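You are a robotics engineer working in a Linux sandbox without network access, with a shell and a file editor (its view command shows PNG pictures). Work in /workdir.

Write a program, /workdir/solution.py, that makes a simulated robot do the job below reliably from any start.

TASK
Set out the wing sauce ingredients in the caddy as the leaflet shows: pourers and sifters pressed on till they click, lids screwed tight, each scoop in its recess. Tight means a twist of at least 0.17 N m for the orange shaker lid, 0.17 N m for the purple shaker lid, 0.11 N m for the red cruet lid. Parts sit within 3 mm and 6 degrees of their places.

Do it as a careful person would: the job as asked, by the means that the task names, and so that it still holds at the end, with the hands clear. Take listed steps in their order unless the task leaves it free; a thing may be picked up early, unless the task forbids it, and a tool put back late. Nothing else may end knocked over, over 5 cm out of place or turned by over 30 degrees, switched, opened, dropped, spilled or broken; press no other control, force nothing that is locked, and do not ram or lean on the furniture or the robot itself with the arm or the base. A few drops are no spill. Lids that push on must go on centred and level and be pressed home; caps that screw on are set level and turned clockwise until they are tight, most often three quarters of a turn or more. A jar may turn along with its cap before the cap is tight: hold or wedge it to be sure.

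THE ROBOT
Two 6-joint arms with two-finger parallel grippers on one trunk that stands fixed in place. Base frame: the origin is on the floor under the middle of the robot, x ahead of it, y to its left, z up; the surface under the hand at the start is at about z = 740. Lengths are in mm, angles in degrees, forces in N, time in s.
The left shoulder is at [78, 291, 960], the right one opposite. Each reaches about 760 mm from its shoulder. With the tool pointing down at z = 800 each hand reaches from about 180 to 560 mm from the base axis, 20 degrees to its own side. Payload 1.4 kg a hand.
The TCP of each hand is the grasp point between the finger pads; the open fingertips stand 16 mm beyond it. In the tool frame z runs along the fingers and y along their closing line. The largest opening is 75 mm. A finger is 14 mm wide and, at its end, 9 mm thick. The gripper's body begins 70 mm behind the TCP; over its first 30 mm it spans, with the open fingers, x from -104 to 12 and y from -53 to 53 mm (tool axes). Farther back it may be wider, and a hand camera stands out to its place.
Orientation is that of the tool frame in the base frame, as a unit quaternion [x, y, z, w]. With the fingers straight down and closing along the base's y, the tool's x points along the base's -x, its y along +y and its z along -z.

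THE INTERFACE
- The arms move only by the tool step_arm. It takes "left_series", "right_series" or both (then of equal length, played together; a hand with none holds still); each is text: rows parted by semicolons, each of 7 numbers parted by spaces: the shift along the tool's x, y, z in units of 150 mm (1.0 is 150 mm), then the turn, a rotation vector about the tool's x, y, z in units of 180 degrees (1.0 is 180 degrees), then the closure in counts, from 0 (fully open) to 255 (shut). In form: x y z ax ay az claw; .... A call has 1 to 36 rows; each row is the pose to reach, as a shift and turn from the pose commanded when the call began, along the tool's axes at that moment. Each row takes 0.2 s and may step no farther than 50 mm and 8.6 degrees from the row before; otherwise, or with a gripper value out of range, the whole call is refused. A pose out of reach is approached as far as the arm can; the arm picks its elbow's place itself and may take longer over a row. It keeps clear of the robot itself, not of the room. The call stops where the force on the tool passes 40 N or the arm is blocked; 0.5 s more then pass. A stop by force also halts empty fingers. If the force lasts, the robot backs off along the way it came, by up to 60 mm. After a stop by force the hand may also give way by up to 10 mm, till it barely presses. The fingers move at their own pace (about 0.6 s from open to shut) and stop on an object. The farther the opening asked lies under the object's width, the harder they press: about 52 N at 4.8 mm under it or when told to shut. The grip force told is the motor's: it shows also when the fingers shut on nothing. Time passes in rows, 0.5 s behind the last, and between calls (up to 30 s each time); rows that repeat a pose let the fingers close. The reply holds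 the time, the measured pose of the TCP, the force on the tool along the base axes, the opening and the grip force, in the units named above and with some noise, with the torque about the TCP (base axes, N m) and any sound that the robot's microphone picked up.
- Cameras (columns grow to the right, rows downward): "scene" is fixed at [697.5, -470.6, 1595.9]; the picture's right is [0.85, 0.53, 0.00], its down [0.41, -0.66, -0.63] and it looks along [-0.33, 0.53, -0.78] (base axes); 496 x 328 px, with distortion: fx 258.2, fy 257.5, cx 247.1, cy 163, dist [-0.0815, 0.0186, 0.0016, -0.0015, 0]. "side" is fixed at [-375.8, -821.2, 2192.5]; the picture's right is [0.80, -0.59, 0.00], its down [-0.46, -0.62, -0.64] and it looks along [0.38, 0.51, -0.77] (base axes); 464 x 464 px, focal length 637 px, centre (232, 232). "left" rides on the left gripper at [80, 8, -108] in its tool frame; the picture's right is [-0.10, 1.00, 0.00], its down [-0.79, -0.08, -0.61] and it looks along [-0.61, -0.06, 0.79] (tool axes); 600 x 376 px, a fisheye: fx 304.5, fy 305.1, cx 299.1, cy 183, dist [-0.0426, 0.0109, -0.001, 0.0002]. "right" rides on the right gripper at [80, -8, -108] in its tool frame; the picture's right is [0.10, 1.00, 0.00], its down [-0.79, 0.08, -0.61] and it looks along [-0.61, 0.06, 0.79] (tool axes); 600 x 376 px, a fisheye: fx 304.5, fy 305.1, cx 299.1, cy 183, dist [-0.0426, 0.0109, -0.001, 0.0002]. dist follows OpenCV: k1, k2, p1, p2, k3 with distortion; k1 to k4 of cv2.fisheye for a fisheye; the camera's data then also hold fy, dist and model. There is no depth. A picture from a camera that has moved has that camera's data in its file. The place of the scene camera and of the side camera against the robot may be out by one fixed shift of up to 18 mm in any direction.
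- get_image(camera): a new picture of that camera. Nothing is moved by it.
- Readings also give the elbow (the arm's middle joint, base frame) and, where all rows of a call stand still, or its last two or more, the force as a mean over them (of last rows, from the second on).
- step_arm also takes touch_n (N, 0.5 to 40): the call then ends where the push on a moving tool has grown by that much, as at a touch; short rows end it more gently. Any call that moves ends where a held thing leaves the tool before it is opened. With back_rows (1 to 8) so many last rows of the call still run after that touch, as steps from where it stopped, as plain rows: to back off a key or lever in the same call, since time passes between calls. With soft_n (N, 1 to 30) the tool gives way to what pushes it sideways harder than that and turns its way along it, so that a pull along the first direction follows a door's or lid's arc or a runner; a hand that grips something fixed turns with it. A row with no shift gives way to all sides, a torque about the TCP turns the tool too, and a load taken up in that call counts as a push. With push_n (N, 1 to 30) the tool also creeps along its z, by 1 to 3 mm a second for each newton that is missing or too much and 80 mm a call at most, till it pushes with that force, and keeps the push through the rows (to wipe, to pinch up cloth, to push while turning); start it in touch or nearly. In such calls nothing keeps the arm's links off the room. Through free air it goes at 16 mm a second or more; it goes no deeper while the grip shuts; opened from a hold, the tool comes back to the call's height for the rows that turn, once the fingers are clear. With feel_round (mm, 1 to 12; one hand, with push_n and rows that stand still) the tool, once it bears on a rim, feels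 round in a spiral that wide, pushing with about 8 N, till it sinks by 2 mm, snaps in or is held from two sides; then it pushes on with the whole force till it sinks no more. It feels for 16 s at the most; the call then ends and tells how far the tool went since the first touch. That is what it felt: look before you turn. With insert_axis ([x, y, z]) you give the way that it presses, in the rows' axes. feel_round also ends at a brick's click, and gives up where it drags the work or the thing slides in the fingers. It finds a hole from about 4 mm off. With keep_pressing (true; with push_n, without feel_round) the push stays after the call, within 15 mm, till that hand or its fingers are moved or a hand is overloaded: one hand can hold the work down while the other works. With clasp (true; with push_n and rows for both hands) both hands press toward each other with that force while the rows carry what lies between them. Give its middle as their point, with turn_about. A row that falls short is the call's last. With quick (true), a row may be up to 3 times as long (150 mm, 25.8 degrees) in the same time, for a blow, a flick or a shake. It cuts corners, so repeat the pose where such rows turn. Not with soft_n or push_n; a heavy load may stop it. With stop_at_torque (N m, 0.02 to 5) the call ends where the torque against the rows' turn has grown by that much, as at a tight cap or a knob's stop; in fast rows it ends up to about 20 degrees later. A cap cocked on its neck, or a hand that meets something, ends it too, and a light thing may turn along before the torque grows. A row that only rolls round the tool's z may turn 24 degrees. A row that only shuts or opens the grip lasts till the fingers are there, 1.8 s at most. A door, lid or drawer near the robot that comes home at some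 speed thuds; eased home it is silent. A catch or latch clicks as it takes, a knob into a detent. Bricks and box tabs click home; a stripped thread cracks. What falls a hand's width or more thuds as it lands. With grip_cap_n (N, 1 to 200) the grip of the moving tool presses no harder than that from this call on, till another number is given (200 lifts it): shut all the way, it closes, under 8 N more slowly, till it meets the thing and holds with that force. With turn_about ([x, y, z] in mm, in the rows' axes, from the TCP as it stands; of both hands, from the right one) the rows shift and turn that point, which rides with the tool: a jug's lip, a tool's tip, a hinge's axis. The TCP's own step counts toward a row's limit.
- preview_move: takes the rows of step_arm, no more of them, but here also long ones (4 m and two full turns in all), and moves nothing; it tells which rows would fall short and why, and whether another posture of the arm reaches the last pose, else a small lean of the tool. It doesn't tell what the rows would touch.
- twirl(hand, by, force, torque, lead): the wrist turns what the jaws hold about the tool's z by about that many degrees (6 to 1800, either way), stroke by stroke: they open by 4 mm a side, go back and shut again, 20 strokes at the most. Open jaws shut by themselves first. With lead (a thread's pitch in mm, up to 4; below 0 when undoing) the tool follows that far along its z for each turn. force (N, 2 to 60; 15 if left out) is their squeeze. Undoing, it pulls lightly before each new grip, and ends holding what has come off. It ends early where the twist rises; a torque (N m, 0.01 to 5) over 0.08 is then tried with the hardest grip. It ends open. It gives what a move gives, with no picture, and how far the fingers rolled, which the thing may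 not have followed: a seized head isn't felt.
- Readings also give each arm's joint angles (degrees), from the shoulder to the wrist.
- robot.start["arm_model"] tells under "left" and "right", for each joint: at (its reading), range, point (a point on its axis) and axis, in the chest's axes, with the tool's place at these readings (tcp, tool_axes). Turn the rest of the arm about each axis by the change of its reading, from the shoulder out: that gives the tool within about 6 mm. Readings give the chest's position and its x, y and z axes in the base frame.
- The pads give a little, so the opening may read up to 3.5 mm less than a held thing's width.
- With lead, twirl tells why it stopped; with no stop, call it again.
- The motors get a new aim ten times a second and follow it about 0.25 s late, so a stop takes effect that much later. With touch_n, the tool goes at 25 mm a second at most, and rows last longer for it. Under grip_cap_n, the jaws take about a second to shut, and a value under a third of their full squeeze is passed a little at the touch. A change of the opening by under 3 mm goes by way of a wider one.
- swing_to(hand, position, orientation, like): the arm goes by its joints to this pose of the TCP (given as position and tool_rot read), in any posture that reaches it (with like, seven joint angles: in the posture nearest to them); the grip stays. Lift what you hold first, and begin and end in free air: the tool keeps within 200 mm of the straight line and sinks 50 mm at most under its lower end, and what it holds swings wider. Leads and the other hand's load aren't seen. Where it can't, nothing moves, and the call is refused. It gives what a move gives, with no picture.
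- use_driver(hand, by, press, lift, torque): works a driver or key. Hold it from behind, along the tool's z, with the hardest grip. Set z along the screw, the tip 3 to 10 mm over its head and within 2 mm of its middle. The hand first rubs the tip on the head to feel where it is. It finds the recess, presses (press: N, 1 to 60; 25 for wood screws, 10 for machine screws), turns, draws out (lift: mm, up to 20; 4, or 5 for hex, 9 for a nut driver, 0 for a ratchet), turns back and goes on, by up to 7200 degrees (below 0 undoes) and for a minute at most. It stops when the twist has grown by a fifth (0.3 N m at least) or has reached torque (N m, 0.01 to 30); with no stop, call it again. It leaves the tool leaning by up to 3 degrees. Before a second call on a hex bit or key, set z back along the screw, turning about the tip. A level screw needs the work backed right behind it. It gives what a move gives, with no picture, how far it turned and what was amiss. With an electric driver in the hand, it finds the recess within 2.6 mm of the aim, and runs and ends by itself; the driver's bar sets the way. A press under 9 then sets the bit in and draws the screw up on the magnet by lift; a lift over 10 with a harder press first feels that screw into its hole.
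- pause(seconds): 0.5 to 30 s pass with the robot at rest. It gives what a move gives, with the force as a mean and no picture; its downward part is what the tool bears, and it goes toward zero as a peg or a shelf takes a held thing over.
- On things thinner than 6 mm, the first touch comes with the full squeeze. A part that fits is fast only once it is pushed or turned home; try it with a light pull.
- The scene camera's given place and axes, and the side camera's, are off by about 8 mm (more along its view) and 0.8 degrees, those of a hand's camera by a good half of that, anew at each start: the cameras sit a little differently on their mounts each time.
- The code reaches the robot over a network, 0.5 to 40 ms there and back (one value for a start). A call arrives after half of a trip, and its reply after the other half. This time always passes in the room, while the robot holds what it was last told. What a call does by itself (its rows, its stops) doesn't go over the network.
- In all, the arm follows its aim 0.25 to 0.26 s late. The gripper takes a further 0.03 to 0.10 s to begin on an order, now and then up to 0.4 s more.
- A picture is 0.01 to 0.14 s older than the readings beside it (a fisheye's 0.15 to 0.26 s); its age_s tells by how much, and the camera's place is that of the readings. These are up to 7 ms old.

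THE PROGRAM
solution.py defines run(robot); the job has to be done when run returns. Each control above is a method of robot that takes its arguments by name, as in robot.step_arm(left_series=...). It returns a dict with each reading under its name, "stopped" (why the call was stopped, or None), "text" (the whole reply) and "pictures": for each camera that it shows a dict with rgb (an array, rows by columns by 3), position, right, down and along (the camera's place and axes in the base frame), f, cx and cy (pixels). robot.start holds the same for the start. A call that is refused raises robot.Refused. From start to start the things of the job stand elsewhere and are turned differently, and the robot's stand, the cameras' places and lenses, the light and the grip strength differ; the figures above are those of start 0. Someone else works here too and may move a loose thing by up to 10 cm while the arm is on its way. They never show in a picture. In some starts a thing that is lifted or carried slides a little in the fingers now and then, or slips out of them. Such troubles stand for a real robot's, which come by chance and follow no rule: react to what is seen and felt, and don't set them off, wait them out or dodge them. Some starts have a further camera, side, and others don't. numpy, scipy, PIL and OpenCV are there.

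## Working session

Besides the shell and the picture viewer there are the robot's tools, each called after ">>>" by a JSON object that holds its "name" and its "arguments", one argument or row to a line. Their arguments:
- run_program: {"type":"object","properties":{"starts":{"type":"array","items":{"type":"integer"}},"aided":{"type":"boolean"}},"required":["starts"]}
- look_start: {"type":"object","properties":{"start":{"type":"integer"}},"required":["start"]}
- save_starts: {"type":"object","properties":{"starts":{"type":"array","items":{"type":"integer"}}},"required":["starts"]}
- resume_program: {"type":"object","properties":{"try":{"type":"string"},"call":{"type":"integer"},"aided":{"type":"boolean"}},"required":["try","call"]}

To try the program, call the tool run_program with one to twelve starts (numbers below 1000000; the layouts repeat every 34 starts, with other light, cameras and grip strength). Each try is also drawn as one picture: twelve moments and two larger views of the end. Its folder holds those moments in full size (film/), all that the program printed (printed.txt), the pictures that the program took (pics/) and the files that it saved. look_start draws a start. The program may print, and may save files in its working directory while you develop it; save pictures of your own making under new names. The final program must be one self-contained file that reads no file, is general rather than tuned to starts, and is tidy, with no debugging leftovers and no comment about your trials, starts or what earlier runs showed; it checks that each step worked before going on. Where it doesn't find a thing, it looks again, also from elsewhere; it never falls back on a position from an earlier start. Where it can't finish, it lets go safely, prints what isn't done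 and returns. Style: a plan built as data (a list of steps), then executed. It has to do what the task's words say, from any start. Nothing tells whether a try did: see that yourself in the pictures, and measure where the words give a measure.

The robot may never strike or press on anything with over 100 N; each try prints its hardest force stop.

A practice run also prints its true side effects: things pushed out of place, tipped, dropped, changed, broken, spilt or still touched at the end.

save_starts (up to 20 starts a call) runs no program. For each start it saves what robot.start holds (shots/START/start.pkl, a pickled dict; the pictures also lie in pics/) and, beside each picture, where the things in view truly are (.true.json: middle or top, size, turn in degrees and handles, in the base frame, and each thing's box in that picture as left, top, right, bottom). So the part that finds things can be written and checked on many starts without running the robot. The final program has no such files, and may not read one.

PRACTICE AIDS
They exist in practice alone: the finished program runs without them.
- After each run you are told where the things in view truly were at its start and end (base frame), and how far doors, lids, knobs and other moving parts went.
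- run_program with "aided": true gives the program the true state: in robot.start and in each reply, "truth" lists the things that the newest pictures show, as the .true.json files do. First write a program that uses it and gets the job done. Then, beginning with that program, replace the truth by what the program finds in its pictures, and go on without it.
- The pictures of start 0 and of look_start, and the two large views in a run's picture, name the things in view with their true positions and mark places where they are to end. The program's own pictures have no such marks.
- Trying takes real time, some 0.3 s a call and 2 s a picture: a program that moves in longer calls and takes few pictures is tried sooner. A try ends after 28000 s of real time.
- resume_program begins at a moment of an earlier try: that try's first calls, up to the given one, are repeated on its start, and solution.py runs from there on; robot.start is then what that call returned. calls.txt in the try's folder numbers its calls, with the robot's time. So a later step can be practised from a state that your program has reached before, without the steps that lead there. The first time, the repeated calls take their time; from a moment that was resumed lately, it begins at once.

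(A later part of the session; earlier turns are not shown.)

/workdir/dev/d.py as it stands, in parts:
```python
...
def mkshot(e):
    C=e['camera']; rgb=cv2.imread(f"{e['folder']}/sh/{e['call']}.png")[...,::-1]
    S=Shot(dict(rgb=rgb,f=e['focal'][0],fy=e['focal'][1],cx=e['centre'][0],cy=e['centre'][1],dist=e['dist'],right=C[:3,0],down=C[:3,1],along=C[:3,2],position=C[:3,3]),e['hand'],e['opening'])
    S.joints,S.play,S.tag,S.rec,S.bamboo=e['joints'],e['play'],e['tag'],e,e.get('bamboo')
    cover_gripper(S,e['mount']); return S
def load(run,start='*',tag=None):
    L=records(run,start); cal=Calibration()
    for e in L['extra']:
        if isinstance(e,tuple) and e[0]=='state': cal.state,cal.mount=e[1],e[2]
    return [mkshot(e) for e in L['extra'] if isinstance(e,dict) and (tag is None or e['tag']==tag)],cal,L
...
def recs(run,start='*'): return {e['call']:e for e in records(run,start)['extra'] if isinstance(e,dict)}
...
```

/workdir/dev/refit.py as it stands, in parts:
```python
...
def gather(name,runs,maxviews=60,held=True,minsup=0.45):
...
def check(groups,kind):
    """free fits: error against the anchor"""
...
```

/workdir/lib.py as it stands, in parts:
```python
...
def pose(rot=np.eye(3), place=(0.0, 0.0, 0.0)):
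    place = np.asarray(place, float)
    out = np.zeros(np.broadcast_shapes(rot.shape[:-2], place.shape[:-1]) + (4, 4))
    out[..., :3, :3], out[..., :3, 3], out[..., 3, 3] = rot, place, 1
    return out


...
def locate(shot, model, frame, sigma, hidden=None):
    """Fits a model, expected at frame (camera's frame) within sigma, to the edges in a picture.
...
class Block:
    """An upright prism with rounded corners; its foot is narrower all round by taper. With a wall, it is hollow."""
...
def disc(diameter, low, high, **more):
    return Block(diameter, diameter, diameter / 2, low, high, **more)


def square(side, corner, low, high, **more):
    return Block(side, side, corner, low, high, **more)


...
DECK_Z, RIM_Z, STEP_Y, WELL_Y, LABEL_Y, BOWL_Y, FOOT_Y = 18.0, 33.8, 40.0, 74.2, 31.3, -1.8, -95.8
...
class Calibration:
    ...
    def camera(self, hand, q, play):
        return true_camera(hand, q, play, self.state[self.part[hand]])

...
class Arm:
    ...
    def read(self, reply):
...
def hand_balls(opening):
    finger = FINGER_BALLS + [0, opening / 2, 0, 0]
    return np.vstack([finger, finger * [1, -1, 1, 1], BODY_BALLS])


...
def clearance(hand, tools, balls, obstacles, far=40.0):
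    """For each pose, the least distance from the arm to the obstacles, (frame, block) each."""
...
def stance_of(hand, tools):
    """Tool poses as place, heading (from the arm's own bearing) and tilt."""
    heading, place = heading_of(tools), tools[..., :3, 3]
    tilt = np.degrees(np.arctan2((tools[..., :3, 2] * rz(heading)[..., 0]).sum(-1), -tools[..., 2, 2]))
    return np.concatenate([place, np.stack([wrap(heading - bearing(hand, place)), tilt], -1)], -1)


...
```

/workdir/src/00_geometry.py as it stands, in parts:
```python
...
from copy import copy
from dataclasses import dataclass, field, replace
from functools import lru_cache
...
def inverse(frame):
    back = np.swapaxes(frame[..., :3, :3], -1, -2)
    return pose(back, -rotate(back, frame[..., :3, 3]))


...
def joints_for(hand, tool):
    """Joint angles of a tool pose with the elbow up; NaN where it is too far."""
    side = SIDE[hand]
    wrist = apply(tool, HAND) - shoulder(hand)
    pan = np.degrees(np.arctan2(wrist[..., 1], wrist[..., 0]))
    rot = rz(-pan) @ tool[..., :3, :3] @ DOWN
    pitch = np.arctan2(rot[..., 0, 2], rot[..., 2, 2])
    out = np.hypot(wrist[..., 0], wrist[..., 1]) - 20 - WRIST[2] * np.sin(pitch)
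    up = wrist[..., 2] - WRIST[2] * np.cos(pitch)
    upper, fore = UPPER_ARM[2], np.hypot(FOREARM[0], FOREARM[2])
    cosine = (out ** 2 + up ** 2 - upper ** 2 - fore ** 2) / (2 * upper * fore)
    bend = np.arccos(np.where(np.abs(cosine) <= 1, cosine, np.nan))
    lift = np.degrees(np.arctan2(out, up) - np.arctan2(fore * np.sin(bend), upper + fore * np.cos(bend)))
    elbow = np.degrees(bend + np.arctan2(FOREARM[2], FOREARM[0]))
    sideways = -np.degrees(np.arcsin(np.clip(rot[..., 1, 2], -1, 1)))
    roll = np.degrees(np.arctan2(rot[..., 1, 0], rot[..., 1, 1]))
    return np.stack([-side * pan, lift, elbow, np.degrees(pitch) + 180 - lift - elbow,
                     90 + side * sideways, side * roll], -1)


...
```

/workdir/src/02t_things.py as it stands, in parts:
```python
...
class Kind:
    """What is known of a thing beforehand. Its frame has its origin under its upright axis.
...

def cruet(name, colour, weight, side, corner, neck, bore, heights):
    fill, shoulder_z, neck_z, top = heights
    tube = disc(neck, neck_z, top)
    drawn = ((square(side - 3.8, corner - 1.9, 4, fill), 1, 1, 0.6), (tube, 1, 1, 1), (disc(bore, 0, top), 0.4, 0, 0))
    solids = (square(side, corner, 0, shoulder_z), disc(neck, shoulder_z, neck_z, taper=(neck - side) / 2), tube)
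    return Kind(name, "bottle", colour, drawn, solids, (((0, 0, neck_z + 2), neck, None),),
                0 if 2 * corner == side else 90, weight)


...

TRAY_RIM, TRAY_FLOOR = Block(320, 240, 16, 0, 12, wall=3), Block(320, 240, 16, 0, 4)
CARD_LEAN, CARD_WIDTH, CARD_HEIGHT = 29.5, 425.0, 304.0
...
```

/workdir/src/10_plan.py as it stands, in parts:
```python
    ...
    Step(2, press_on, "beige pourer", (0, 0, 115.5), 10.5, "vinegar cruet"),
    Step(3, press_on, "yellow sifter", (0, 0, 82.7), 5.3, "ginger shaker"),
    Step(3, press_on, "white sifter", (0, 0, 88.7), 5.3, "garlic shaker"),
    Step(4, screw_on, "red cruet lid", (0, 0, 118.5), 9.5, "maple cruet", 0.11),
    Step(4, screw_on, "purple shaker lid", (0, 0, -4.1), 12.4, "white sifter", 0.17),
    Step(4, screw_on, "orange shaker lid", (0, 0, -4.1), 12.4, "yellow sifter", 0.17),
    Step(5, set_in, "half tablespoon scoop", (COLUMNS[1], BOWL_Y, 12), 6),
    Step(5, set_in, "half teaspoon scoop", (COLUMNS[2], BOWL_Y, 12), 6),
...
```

View /workdir/view/a.png

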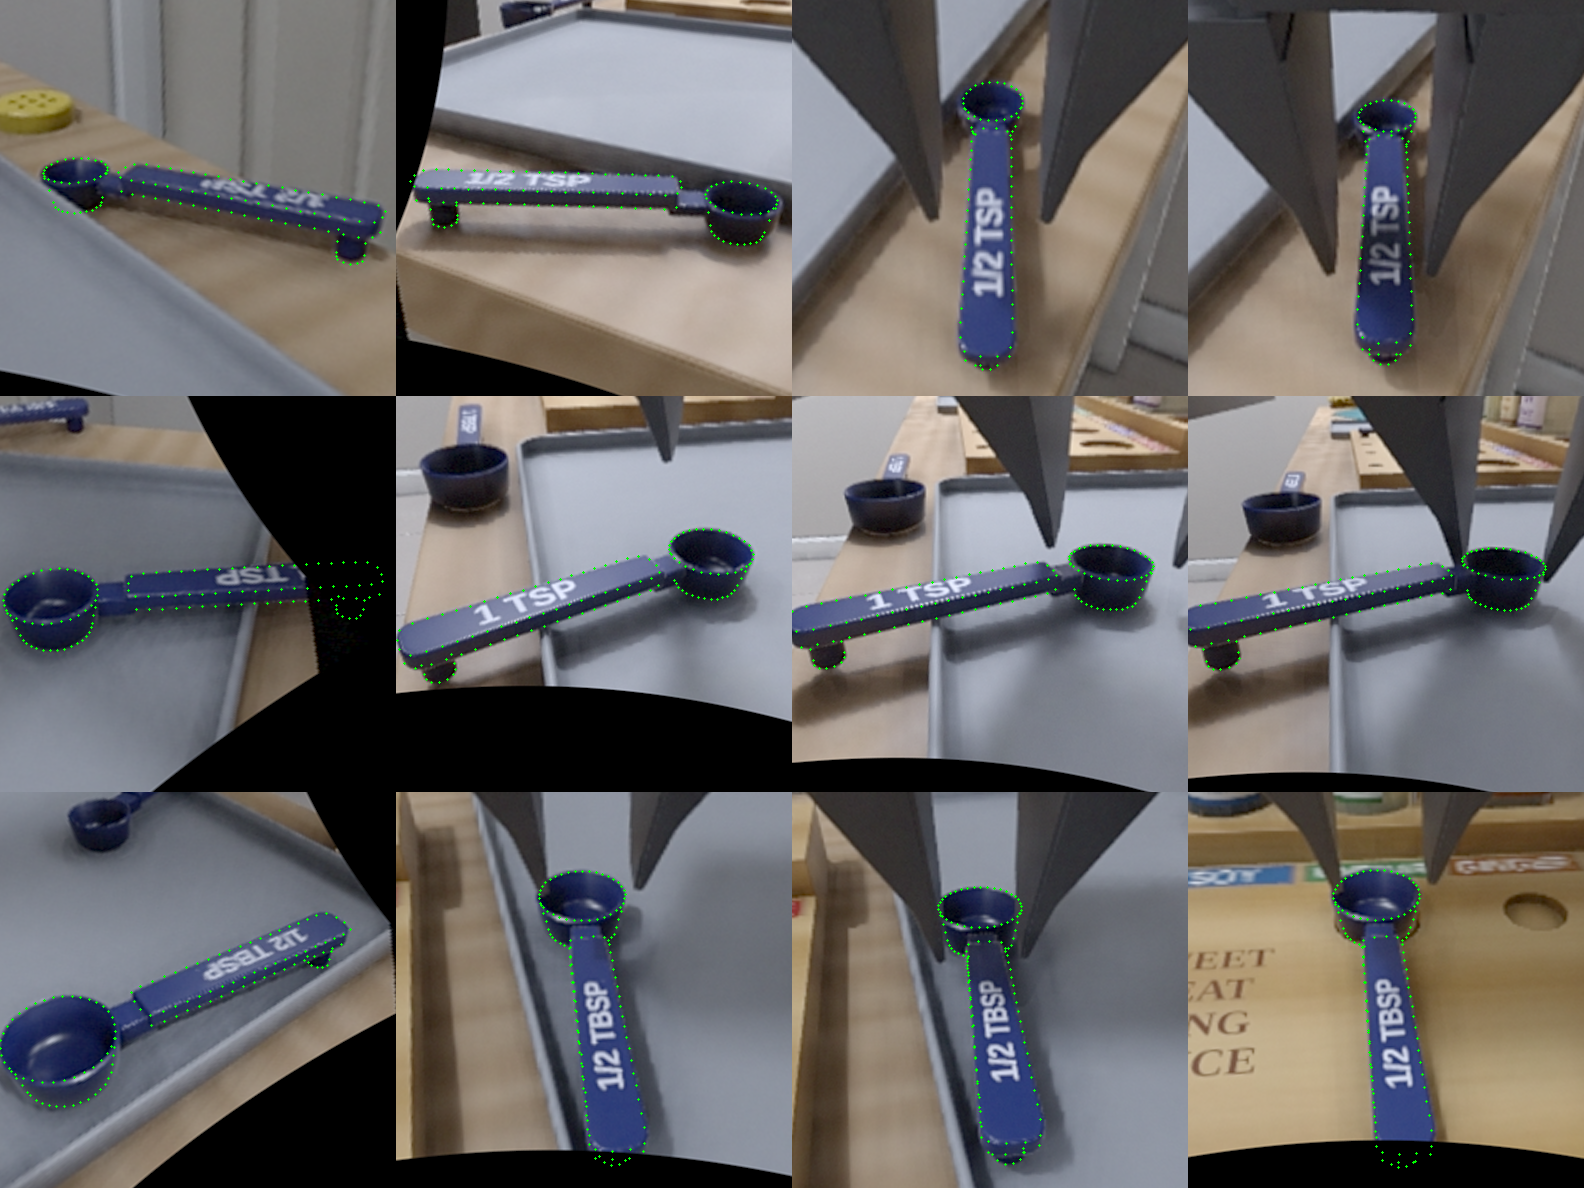

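```bash
cd /workdir && cp -r src /tmp/src_v1 && python3 - <<'E'
def sub(path,pairs):
    s=open(path).read()
    for a,b in pairs:
        assert s.count(a)==1,(path,a,s.count(a))
        s=s.replace(a,b)
    open(path,'w').write(s)
s=open('src/02t_things.py').read()
a,b=s.index('def cruet('),s.index('TRAY_RIM, TRAY_FLOOR')
s=s[:a]+'''def cruet(name, colour, weight, side, corner, neck, heights):
    fill, shoulder_z, neck_z, top = heights
    drawn = ((square(side - 3.6, corner - 1.8, 5, fill), 1, 1, 0.6), (disc(neck, neck_z, top - 0.7), 1, 1, 1),
             (disc(neck - 4.5, 0, top), 0.4, 0, 0))
    solids = (square(side, corner, 0, shoulder_z), disc(neck, shoulder_z, neck_z, taper=(neck - side) / 2),
              disc(neck, neck_z, top))
    return Kind(name, "bottle", colour, drawn, solids, (((0, 0, neck_z + 2), neck, None),),
                0 if 2 * corner == side else 90, weight)


def shaker(name, colour, weight, side, mouth, fill, top):
    ring = disc(mouth + 6.5, top - 15.6, top - 7.6)
    drawn = ((square(side - 4.3, 0.235 * side - 2, 7, fill), 1, 1, 0.6), (disc(mouth, top - 8, top - 0.5), 1, 1, 0),
             (disc(mouth - 3, 0, top + 1), 0.6, 0, 0), (ring, 0.5, 1, 1))
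    solids = (square(side, 9, 0, top - 22), ring, disc(mouth, 0, top))
    return Kind(name, "bottle", colour, drawn, solids, (((0, 0, top - 14), ring.width, None),), 90, weight)


def pourer(name, colour, size):
    collar, spout, lip = disc(size, 0, 13.8), disc(11.9, 14, 27, taper=-1.8), disc(13.9, 27.5, 29)
    drawn = ((collar, 1, 1, 1), (spout, 0, 1, 0), (lip, 1, 0, 0), (disc(10.3, 0, 29), 1, 0, 0))
    return Kind(name, "pourer", colour, drawn, (collar, disc(13, 14, 29)), (((0, 0, 2.5), size, None),))


def cap(name, family, colour, size, top, grip_low):
    body = disc(size, 0, top)
    return Kind(name, family, colour, ((body, 1, 1, 1),), (body,), (((0, 0, grip_low), size, None),))


def scoop(name, size, top):
    bowl, peg = disc(size, 0, top, taper=2.8), disc(8.2, 0, 10, y=FOOT_Y - BOWL_Y)
    start, end = size / 2 + 9.2, 102.3
    handle = Block(13, end - start, 4, 10.3, 15.1, y=-(end + start) / 2)
    neck = Block(9, 12, 0, top - 4, top - 0.5, y=-size / 2 - 5)
    grips = tuple(((0, -along, 7.0), 13, (90, -90)) for along in (start + 9, start + 24, 76))
    slanted = tuple(90 + lean + back for lean in (-45, -30, -15, 0, 15, 30, 45) for back in (0, 180))
    return Kind(name, "scoop", (-2.45, -2.1, -0.9), ((bowl, 1, 1, 1), (handle, 1, 0, 1), (peg, 0, 1, 0.6)),
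                (bowl, handle, peg, neck), grips + (((0, 0, top - 5), size, slanted),), 360)


KINDS = {kind.name: kind for kind in (
    cruet("soy cruet", (-0.95, -0.75, -0.25), 2.2, 41, 20.5, 19.0, (77.5, 84, 100.2, 122)),
    cruet("vinegar cruet", (0.27, 0.5, 0.8), 2.5, 46.2, 23.1, 24.7, (77.7, 84, 100.4, 126)),
    cruet("maple cruet", (0.0, -0.2, -0.22), 3.7, 44.4, 9.8, 22.9, (85.3, 92, 108, 128)),
    shaker("ginger shaker", (-0.03, 0.1, 0.27), 1.5, 41.8, 28.4, 62.0, 88),
    shaker("garlic shaker", (0.13, 0.4, 0.82), 1.8, 50.9, 36.2, 68.4, 94),
    pourer("blue pourer", (-1.7, -0.9, 0.1), 25.3), pourer("beige pourer", (0.0, 0.1, 0.35), 31.5),
    cap("yellow sifter", "sifter", (0.1, 0.2, -0.4), 34.6, 8.6, 1.5),
    cap("white sifter", "sifter", (0.2, 0.4, 0.9), 42.6, 8.6, 1.5),
    cap("red cruet lid", "lid", (0.0, -1.0, -0.5), 30.2, 17.0, 4),
    cap("orange shaker lid", "lid", (0.1, -0.2, -0.9), 42.3, 19.3, 5),
    cap("purple shaker lid", "lid", (-0.5, -0.6, 0.5), 50.4, 19.3, 5),
    scoop("half teaspoon scoop", 22.2, 11.8), scoop("teaspoon scoop", 27.7, 13.0),
    scoop("half tablespoon scoop", 31.6, 15.0), scoop("tablespoon scoop", 39.6, 19.0))}

'''+s[b:]
open('src/02t_things.py','w').write(s)
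sub('src/00_geometry.py',[("np.where(np.abs(cosine) <= 1, cosine, np.nan)","np.where(np.abs(cosine) <= 1.02, np.clip(cosine, -1, 1), np.nan)"),("dataclass, field, replace","dataclass, replace")])
E
./py <<'E'
from refit import *
for name in KINDS:
    if 'red' in name: continue
    g=gather(name,[(30,0)],16); print(name)
    if g: check(g,KINDS[name])
R=recs(30); K=KINDS['red cruet lid']
for c,e in R.items():
    for f in e['fits']:
        if f[0]==K.name and f[4]:
            S=mkshot(e); r=locate(S,K.edges,f[1],np.array([3,3,3,.3,.3,.01])); cf=[x for x in e['fits'] if x[0]=='caddy']
            print(c,(S.camera@f[1])[:3,3],(S.camera@r.frame)[:3,3],'%.2f %.2f'%(f[2],r.support),(inverse(cf[-1][1])@r.frame)[:3,3] if cf else '')
E
grep -n "red" runs/030_start0/printed.txt | grep -v "see\|CK" | head; sed -n '/^1253 take red/,/STEP screw_on red/p' runs/030_start0/printed.txt | cut -c1-400 | head -40
```

```text
soy cruet
   n 13 depth,z,away,sup median [ 0.09 -0.12  0.15  0.77] mad [0.87 0.59 0.59 0.02]
   n 4 depth,z,away,sup median [-0.82 -0.04 -2.09  0.74] mad [0.21 0.19 0.24 0.01]
vinegar cruet
   n 5 depth,z,away,sup median [-0.3   0.24 -0.17  0.84] mad [0.32 0.06 0.36 0.05]
   n 3 depth,z,away,sup median [-1.14  0.32 -2.15  0.8 ] mad [0.13 0.03 0.24 0.02]
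maple cruet
   n 7 depth,z,away,sup median [ 0.75 -0.21  1.48  0.75] mad [0.58 0.26 0.77 0.07]
   n 6 depth,z,away,sup median [-0.54 -0.24 -1.94  0.79] mad [0.26 0.92 0.59 0.03]
ginger shaker
   n 11 depth,z,away,sup median [-0.07  0.2   0.07  0.76] mad [0.28 0.38 0.23 0.03]
   n 5 depth,z,away,sup median [-0.42 -0.39 -1.79  0.76] mad [0.69 0.01 1.07 0.05]
garlic shaker
   n 3 depth,z,away,sup median [-0.6   0.46 -0.46  0.68] mad [0.04 0.17 0.31 0.08]
   n 5 depth,z,away,sup median [-2.57  2.53 -0.68  0.66] mad [0.58 0.76 0.23 0.06]
blue pourer
   n 6 depth,z,away,sup median [-0.02 -0.13 -0.29  0.72] mad [0.16 0.29 0.26 0.01]
   n 5 depth,z,away,sup median [ 1.12 -0.84 -0.21  0.7 ] mad [0.87 1.87 2.56 0.08]
beige pourer
   n 3 depth,z,away,sup median [-0.75  0.33 -0.48  0.78] mad [0.24 0.36 0.1  0.  ]
   n 3 depth,z,away,sup median [ 1.15 -0.66  0.95  0.75] mad [0.49 0.8  0.11 0.11]
yellow sifter
   n 5 depth,z,away,sup median [1.01 0.51 1.34 0.79] mad [1.25 0.58 1.03 0.03]
   n 5 depth,z,away,sup median [-0.05  1.56  0.51  0.81] mad [0.56 0.27 0.81 0.01]
white sifter
   n 5 depth,z,away,sup median [0.11 0.37 0.91 0.88] mad [0.71 0.54 1.77 0.08]
   n 3 depth,z,away,sup median [-0.66 -0.73 -1.51  0.86] mad [0.25 0.71 0.18 0.05]
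orange shaker lid
   n 5 depth,z,away,sup median [ 0.34 -0.66 -0.39  0.94] mad [0.36 0.25 0.29 0.  ]
purple shaker lid
   n 4 depth,z,away,sup median [0.31 0.62 0.78 0.91] mad [0.14 0.31 0.24 0.05]
   n 5 depth,z,away,sup median [0.12 1.26 1.53 0.94] mad [0.19 1.16 0.43 0.01]
half teaspoon scoop
   n 11 depth,z,away,sup median [0.64 1.63 2.15 0.68] mad [0.85 0.48 0.27 0.01]
teaspoon scoop
   n 2 depth,z,away,sup median [-0.16  2.14  0.87  0.71] mad [0.24 1.37 0.4  0.04]
   n 4 depth,z,away,sup median [0.52 1.34 1.31 0.73] mad [0.07 0.3  0.28 0.01]
half tablespoon scoop
   n 1 depth,z,away,sup median [-1.75  1.18 -1.29  0.72] mad [0. 0. 0. 0.]
   n 3 depth,z,away,sup median [ 0.24 -0.18  0.84  0.7 ] mad [0.09 0.84 1.84 0.01]
tablespoon scoop
   n 1 depth,z,away,sup median [-4.16  1.06 -4.1   0.7 ] mad [0. 0. 0. 0.]
571 [ 468.17 -236.21  742.76] [ 468.86 -237.75  741.74] 0.90 0.92 
612 [ 467.18 -235.2   743.36] [ 467.35 -236.5   742.77] 0.88 0.89 
812 [ 467.6  -235.88  744.3 ] [ 467.46 -235.39  744.03] 0.78 0.80 [397.17 104.35   4.23]
1118 [ 465.14 -235.55  745.09] [ 465.12 -234.61  744.36] 0.76 0.79 [396.21 102.47   4.27]
1257 [ 464.99 -238.44  746.41] [ 465.25 -236.77  744.43] 0.87 0.88 
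1261 [ 464.96 -238.71  746.67] [ 465.4  -236.16  744.36] 0.89 0.89 
1267 [ 463.48 -238.74  746.76] [ 463.87 -236.64  744.79] 0.90 0.89 
1271 [443.64  32.12 914.8 ] [446.11  34.24 911.97] 0.92 0.91 [127.08  79.   172.01]
1274 [438.14  32.71 884.24] [440.64  34.84 881.33] 0.90 0.89 [126.64  73.45 141.39]
1288 [439.96  31.87 910.09] [442.44  34.01 907.17] 0.93 0.92 [127.75  75.35 167.22]
1291 [438.86  33.15 885.37] [441.29  35.22 882.56] 0.92 0.92 [126.19  74.08 142.67]
1303 [439.9   31.68 868.3 ] [440.61  32.5  866.82] 0.82 0.86 [129.14  73.68 126.87]
1307 [439.17  31.34 868.8 ] [441.74  31.99 865.63] 0.87 0.86 [129.57  74.72 125.51]
1311 [439.18  31.46 869.18] [442.69  32.44 865.96] 0.90 0.89 
1:74 survey [372. 162. -91.] trays 2 leaf True soy:4 vinegar:2 maple:5 ginger:5 garlic:7 blue:2 beige:1 yellow:3 white:2 red:? orange:1 purple:2 hts:2 ts:2 hTB:4 TB:3 cpu 86
482:tablespoon scoop: stopped in row 31 (left hand): the arm was blocked (arm near the robot's body); the commanded pose is now the measured one
667:1254 take red right
686:red cruet lid: it does not go in
709:1397 STEP screw_on red cruet lid True 143 calls cpu 11
762:
numpy/linalg/_linalg.py:2431: RuntimeWarning: invalid value encountered in det
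805:During handling of the above exception, another exception occurred:
```

```bash
cd /workdir && cat > tools/sub.py <<'E'
def sub(path,*pairs):
    path='/workdir/'+path; s=open(path).read()
    for a,b in zip(pairs[::2],pairs[1::2]):
        assert s.count(a)==1,(path,a,s.count(a))
        s=s.replace(a,b)
    open(path,'w').write(s)
def between(path,a,b,new):
    path='/workdir/'+path; s=open(path).read(); i=s.index(a); j=s.index(b,i) if b else len(s)
    open(path,'w').write(s[:i]+new+s[j:])
E
PYTHONPATH=$PYTHONPATH:/workdir/tools python3 - <<'E'
from sub import *
sub('src/10_plan.py',"(0, 0, 82.7), 5.3","(0, 0, 81.3), 6.7","(0, 0, 88.7), 5.3","(0, 0, 87.3), 6.7","(0, 0, 118.5), 9.5","(0, 0, 116.4), 11.6",
 '(0, 0, -4.1), 12.4, "white','(0, 0, -3.3), 12.4, "white','(0, 0, -4.1), 12.4, "yellow','(0, 0, -3.3), 12.4, "yellow')
s=open('src/10_plan.py').read().replace("BOWL_Y, 12), 6)","BOWL_Y, 13), 5)"); open('src/10_plan.py','w').write(s)
E
./py <<'E'
import pickle
M=pickle.load(open('/workdir/dev/robotmap.pkl','rb')); print(type(M), len(M)); 
try: print([type(x) for x in M], [np.shape(x) for x in M])
except Exception as e: print(e)
E
cat dev/x11.py; sed -n 470,490p runs/030_start0/printed.txt | cut -c1-220
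```

```text
<class 'list'> 353
setting an array element with a sequence. The requested array has an inhomogeneous shape after 1 dimensions. The detected shape was (2,) + inhomogeneous part.
def run(robot):
    import re
    robot=Recorder(robot); crew=Crew(robot); rng=np.random.default_rng(int(abs(robot.start['left_position'][1])*10)); out=[]
    crew.use('right'); a=crew.arms['right']; crew.go(a,tool_pose([330,-150,1000],20,0))
    for k in range(260):
        if k==130: a.grip(20)
        y=rng.uniform(-420,170); z=rng.choice([755,765,785,825,860,890])+rng.uniform(-5,5); rel=rng.uniform(-100,100); tilt=rng.uniform(-20,45)
        hd=bearing('right',[200,y,0])+rel
        xs=np.arange(310,140,-5.); rows=np.array([tool_pose([310,y,950],hd,tilt)]+[tool_pose([x,y,z],hd,tilt) for x in xs])
        if reach_margin('right',rows[[0,1,-8]]).min()<-5: continue
        n=twist(inverse(forward('right',a.command)[0])@rows)/[150,150,150,180,180,180]
        try: r=robot.preview_move(right_series='; '.join(' '.join('%.5f'%v for v in q)+' %d'%a.closure for q in n))
        except robot.Refused as e: print(e); continue
        t=r.get('right hand would fall short',''); out.append((rows,a.opening,t))
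    pickle.dump(out,open('map.pkl','wb')); print(len(out))
964   descend off [-1.5  0.7  5.1  0.3  0.4  0. ] push 0.6 heard '' stop None  true [61.1 -2.5 17. ] yaw -3 tilt 1
964   STIR (4, 2.0)
966   descend off [-2.1  2.1  3.7  0.3  0.2 -0.1] push 1.4 heard '' stop None  true [61.8 -1.6 17. ] yaw -4 tilt 3
966   STIR (6, 2.0)
968   descend off [ 1.   0.5  1.9  0.3 -0.2 -0.2] push 3.0 heard '' stop None  true [63.9 -3.6 16. ] yaw -4 tilt 5
970   let_go off [-1.5  1.4  4.1  0.5  0.3 -0. ] push 0.7 heard '' stop None  true [63.9 -3.6 16. ] yaw -4 tilt 3
973    caddy sup 0.74 seen 0.66 surprise 0.9 d [-0.1 -0.4 -0.2 -0.   0.   0. ]
973    see ts ok sup 0.85 seen 0.70 ch [ 1.6 -1.2  2.4 -4.2 -0.7 -1.7] lean 4.2 err [ 0.8  0.5 -1.6]
973   left True [ 1.6 -1.2  2.4 -4.2 -0.7 -1.8] true [63.9 -3.6 16. ] yaw -4 tilt 3 seat [63.1 -1.8 12. ]
973 STEP set_in teaspoon scoop True 38 calls cpu 7
CK 973 before tablespoon scoop
973 take TB left
tablespoon scoop: stopped in row 31 (left hand): the arm was blocked (arm near the robot's body); the commanded pose is now the measured one
976 take TB left
tablespoon scoop: left hand out of reach, approached as far as the arm can
978 take TB left
tablespoon scoop: left hand out of reach, approached as far as the arm can
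980 take TB left
tablespoon scoop: left hand out of reach, approached as far as the arm can
982 take TB left
tablespoon scoop: left hand out of reach, approached as far as the arm can
```

```bash
cd /workdir && ./py <<'E'
import pickle
M=pickle.load(open('/workdir/dev/robotmap.pkl','rb'))
print([ (np.shape(x) if hasattr(x,'shape') else x) for x in M[0]]); print([ (np.shape(x) if hasattr(x,'shape') else x) for x in M[5]]); print([ (np.shape(x) if hasattr(x,'shape') else x) for x in M[200]])
from collections import Counter
print(Counter(str(m[-1])[:80] for m in M).most_common(6))
E
```

```text
[(4, 4), -75.0]
[(4, 4), 75.0]
[(4, 4), 75.0]
[('75.0', 134), ('20.0', 90), ('20.5', 81), ('-75.0', 26), ('-20.0', 11), ('-20.5', 11)]
```

```bash
cd /workdir && ./py <<'E'
import pickle
from scipy.optimize import minimize
M=pickle.load(open('/workdir/dev/robotmap.pkl','rb'))
T=np.array([m[0] for m in M]); O=np.array([m[1] for m in M])
print(T[:6,:3,3],O[:6])
for s in (0,1):
    D=pickle.load(open(f'/workdir/runs/031_start{s}/map.pkl','rb')); print(len(D)); print(D[0][2],'|',D[3][2])
E
```

```text
[[ 145.   -368.37  890.37]
 [ 210.     90.89  856.02]
 [ 235.     -2.95  780.97]
 [ 185.   -165.36  826.98]
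 [ 190.     37.56  855.22]
 [ 205.   -386.37  829.86]] [-75.  75.  75.  75.  75.  75.]
191
 | row 27, 28, 29, 30, 31, 32, 33, 34, 35 (row 27: the arm would meet the robot's body; short by 4.0 mm and 0.0 degrees; no clear posture reaches the last pose from here)
169
row 22, 23, 24, 25, 26, 27, 28, 29, 30, 31, 32, 33, 34, 35 (row 22: the arm would meet the robot's body; short by 8.0 mm and 0.0 degrees; no clear posture reaches the last pose from here) | row 25, 26, 27, 28, 29, 30, 31, 32, 33, 34, 35 (row 25: the arm would meet the robot's body; short by 5.0 mm and 0.0 degrees; no clear posture reaches the last pose from here)
```

```bash
cd /workdir && ./py <<'E'
import pickle
from scipy.optimize import minimize
M=pickle.load(open('/workdir/dev/robotmap.pkl','rb'))
T=np.array([m[0] for m in M]); O=np.array([m[1] for m in M])
def gaps(p):
    xm,zm,d,zt,hx,hy,hz,hr,cr=p; out=np.zeros(len(T))
    blocks=[(pose(),b) for b in (Block(400,910,0,0,zm,x=xm-200),disc(90,0,1700),disc(d,0,zt,x=60,y=300),disc(d,0,zt,x=60,y=-300))]
    for o in np.unique(np.abs(O)):
        m=np.abs(O)==o; B=hand_balls(o).copy(); B[-1,3]=cr; B=np.vstack([B,[[hx,s*(hy+o/2),hz,hr] for s in (-1,1)]])
        out[m]=clearance('right',T[m],B,blocks)
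    return out
def res(p): g=gaps(p); return np.where(O>0,g,np.minimum(g,0))
def cost(p): r=res(p); return np.sum(np.where(r>0,3,1)*np.sqrt(r**2+4))
for p0 in ([167,866,134,1020,-61,11,-34,18,20],):
    r=res(p0); print(np.percentile(r[O>0],[0,5,25,50,75,95,100]))
    s=minimize(cost,p0,method='Powell',options=dict(maxfev=1500)); r=res(s.x); print(s.x,np.percentile(r[O>0],[0,5,25,50,75,95,100]),r[O<0].min())
    for i in np.argsort(-r)[:8]: print(r[i].round(1),O[i],stance_of('right',T[i]).round(0))
    for i in np.argsort(r)[:8]: print(r[i].round(1),O[i],stance_of('right',T[i]).round(0))
E
```

```text
[-34.71 -19.2  -12.93  -7.42  -4.33   0.09   1.94]
[ 164.21  861.62  131.65 1008.18  -62.77   10.28  -34.01   18.     11.87] [-25.4  -13.4   -7.38  -3.47  -0.23   3.74  10.61] -38.591857737207846
10.6 20.0 [ 235. -286.  859.  -25.   12.]
9.5 20.0 [ 255. -306.  865.  -21.   25.]
9.0 20.5 [ 195. -220.  768.  -31.    3.]
6.9 20.0 [ 295. -148.  751.  -71.   39.]
5.9 20.0 [ 195. -301.  823.  -67.   -0.]
5.9 20.0 [195.   8. 860.  69.   0.]
4.9 75.0 [ 220. -166.  823.   27.    3.]
4.4 20.5 [195. -89. 825.  55.  32.]
-38.6 -20.5 [145.  36. 891. -68.  38.]
-32.2 -75.0 [145.   9. 892. -76.  21.]
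-29.8 -75.0 [145.  14. 891.  87. -17.]
-27.1 -75.0 [145.   2. 893. -68.  17.]
-25.4 20.0 [ 160. -310.  752.   -0.  -17.]
-19.4 20.5 [ 205. -241.  782.   -7.    7.]
-18.2 75.0 [235.  75. 821.  58.   6.]
-17.5 20.5 [ 155. -256.  888.   62.   11.]
```

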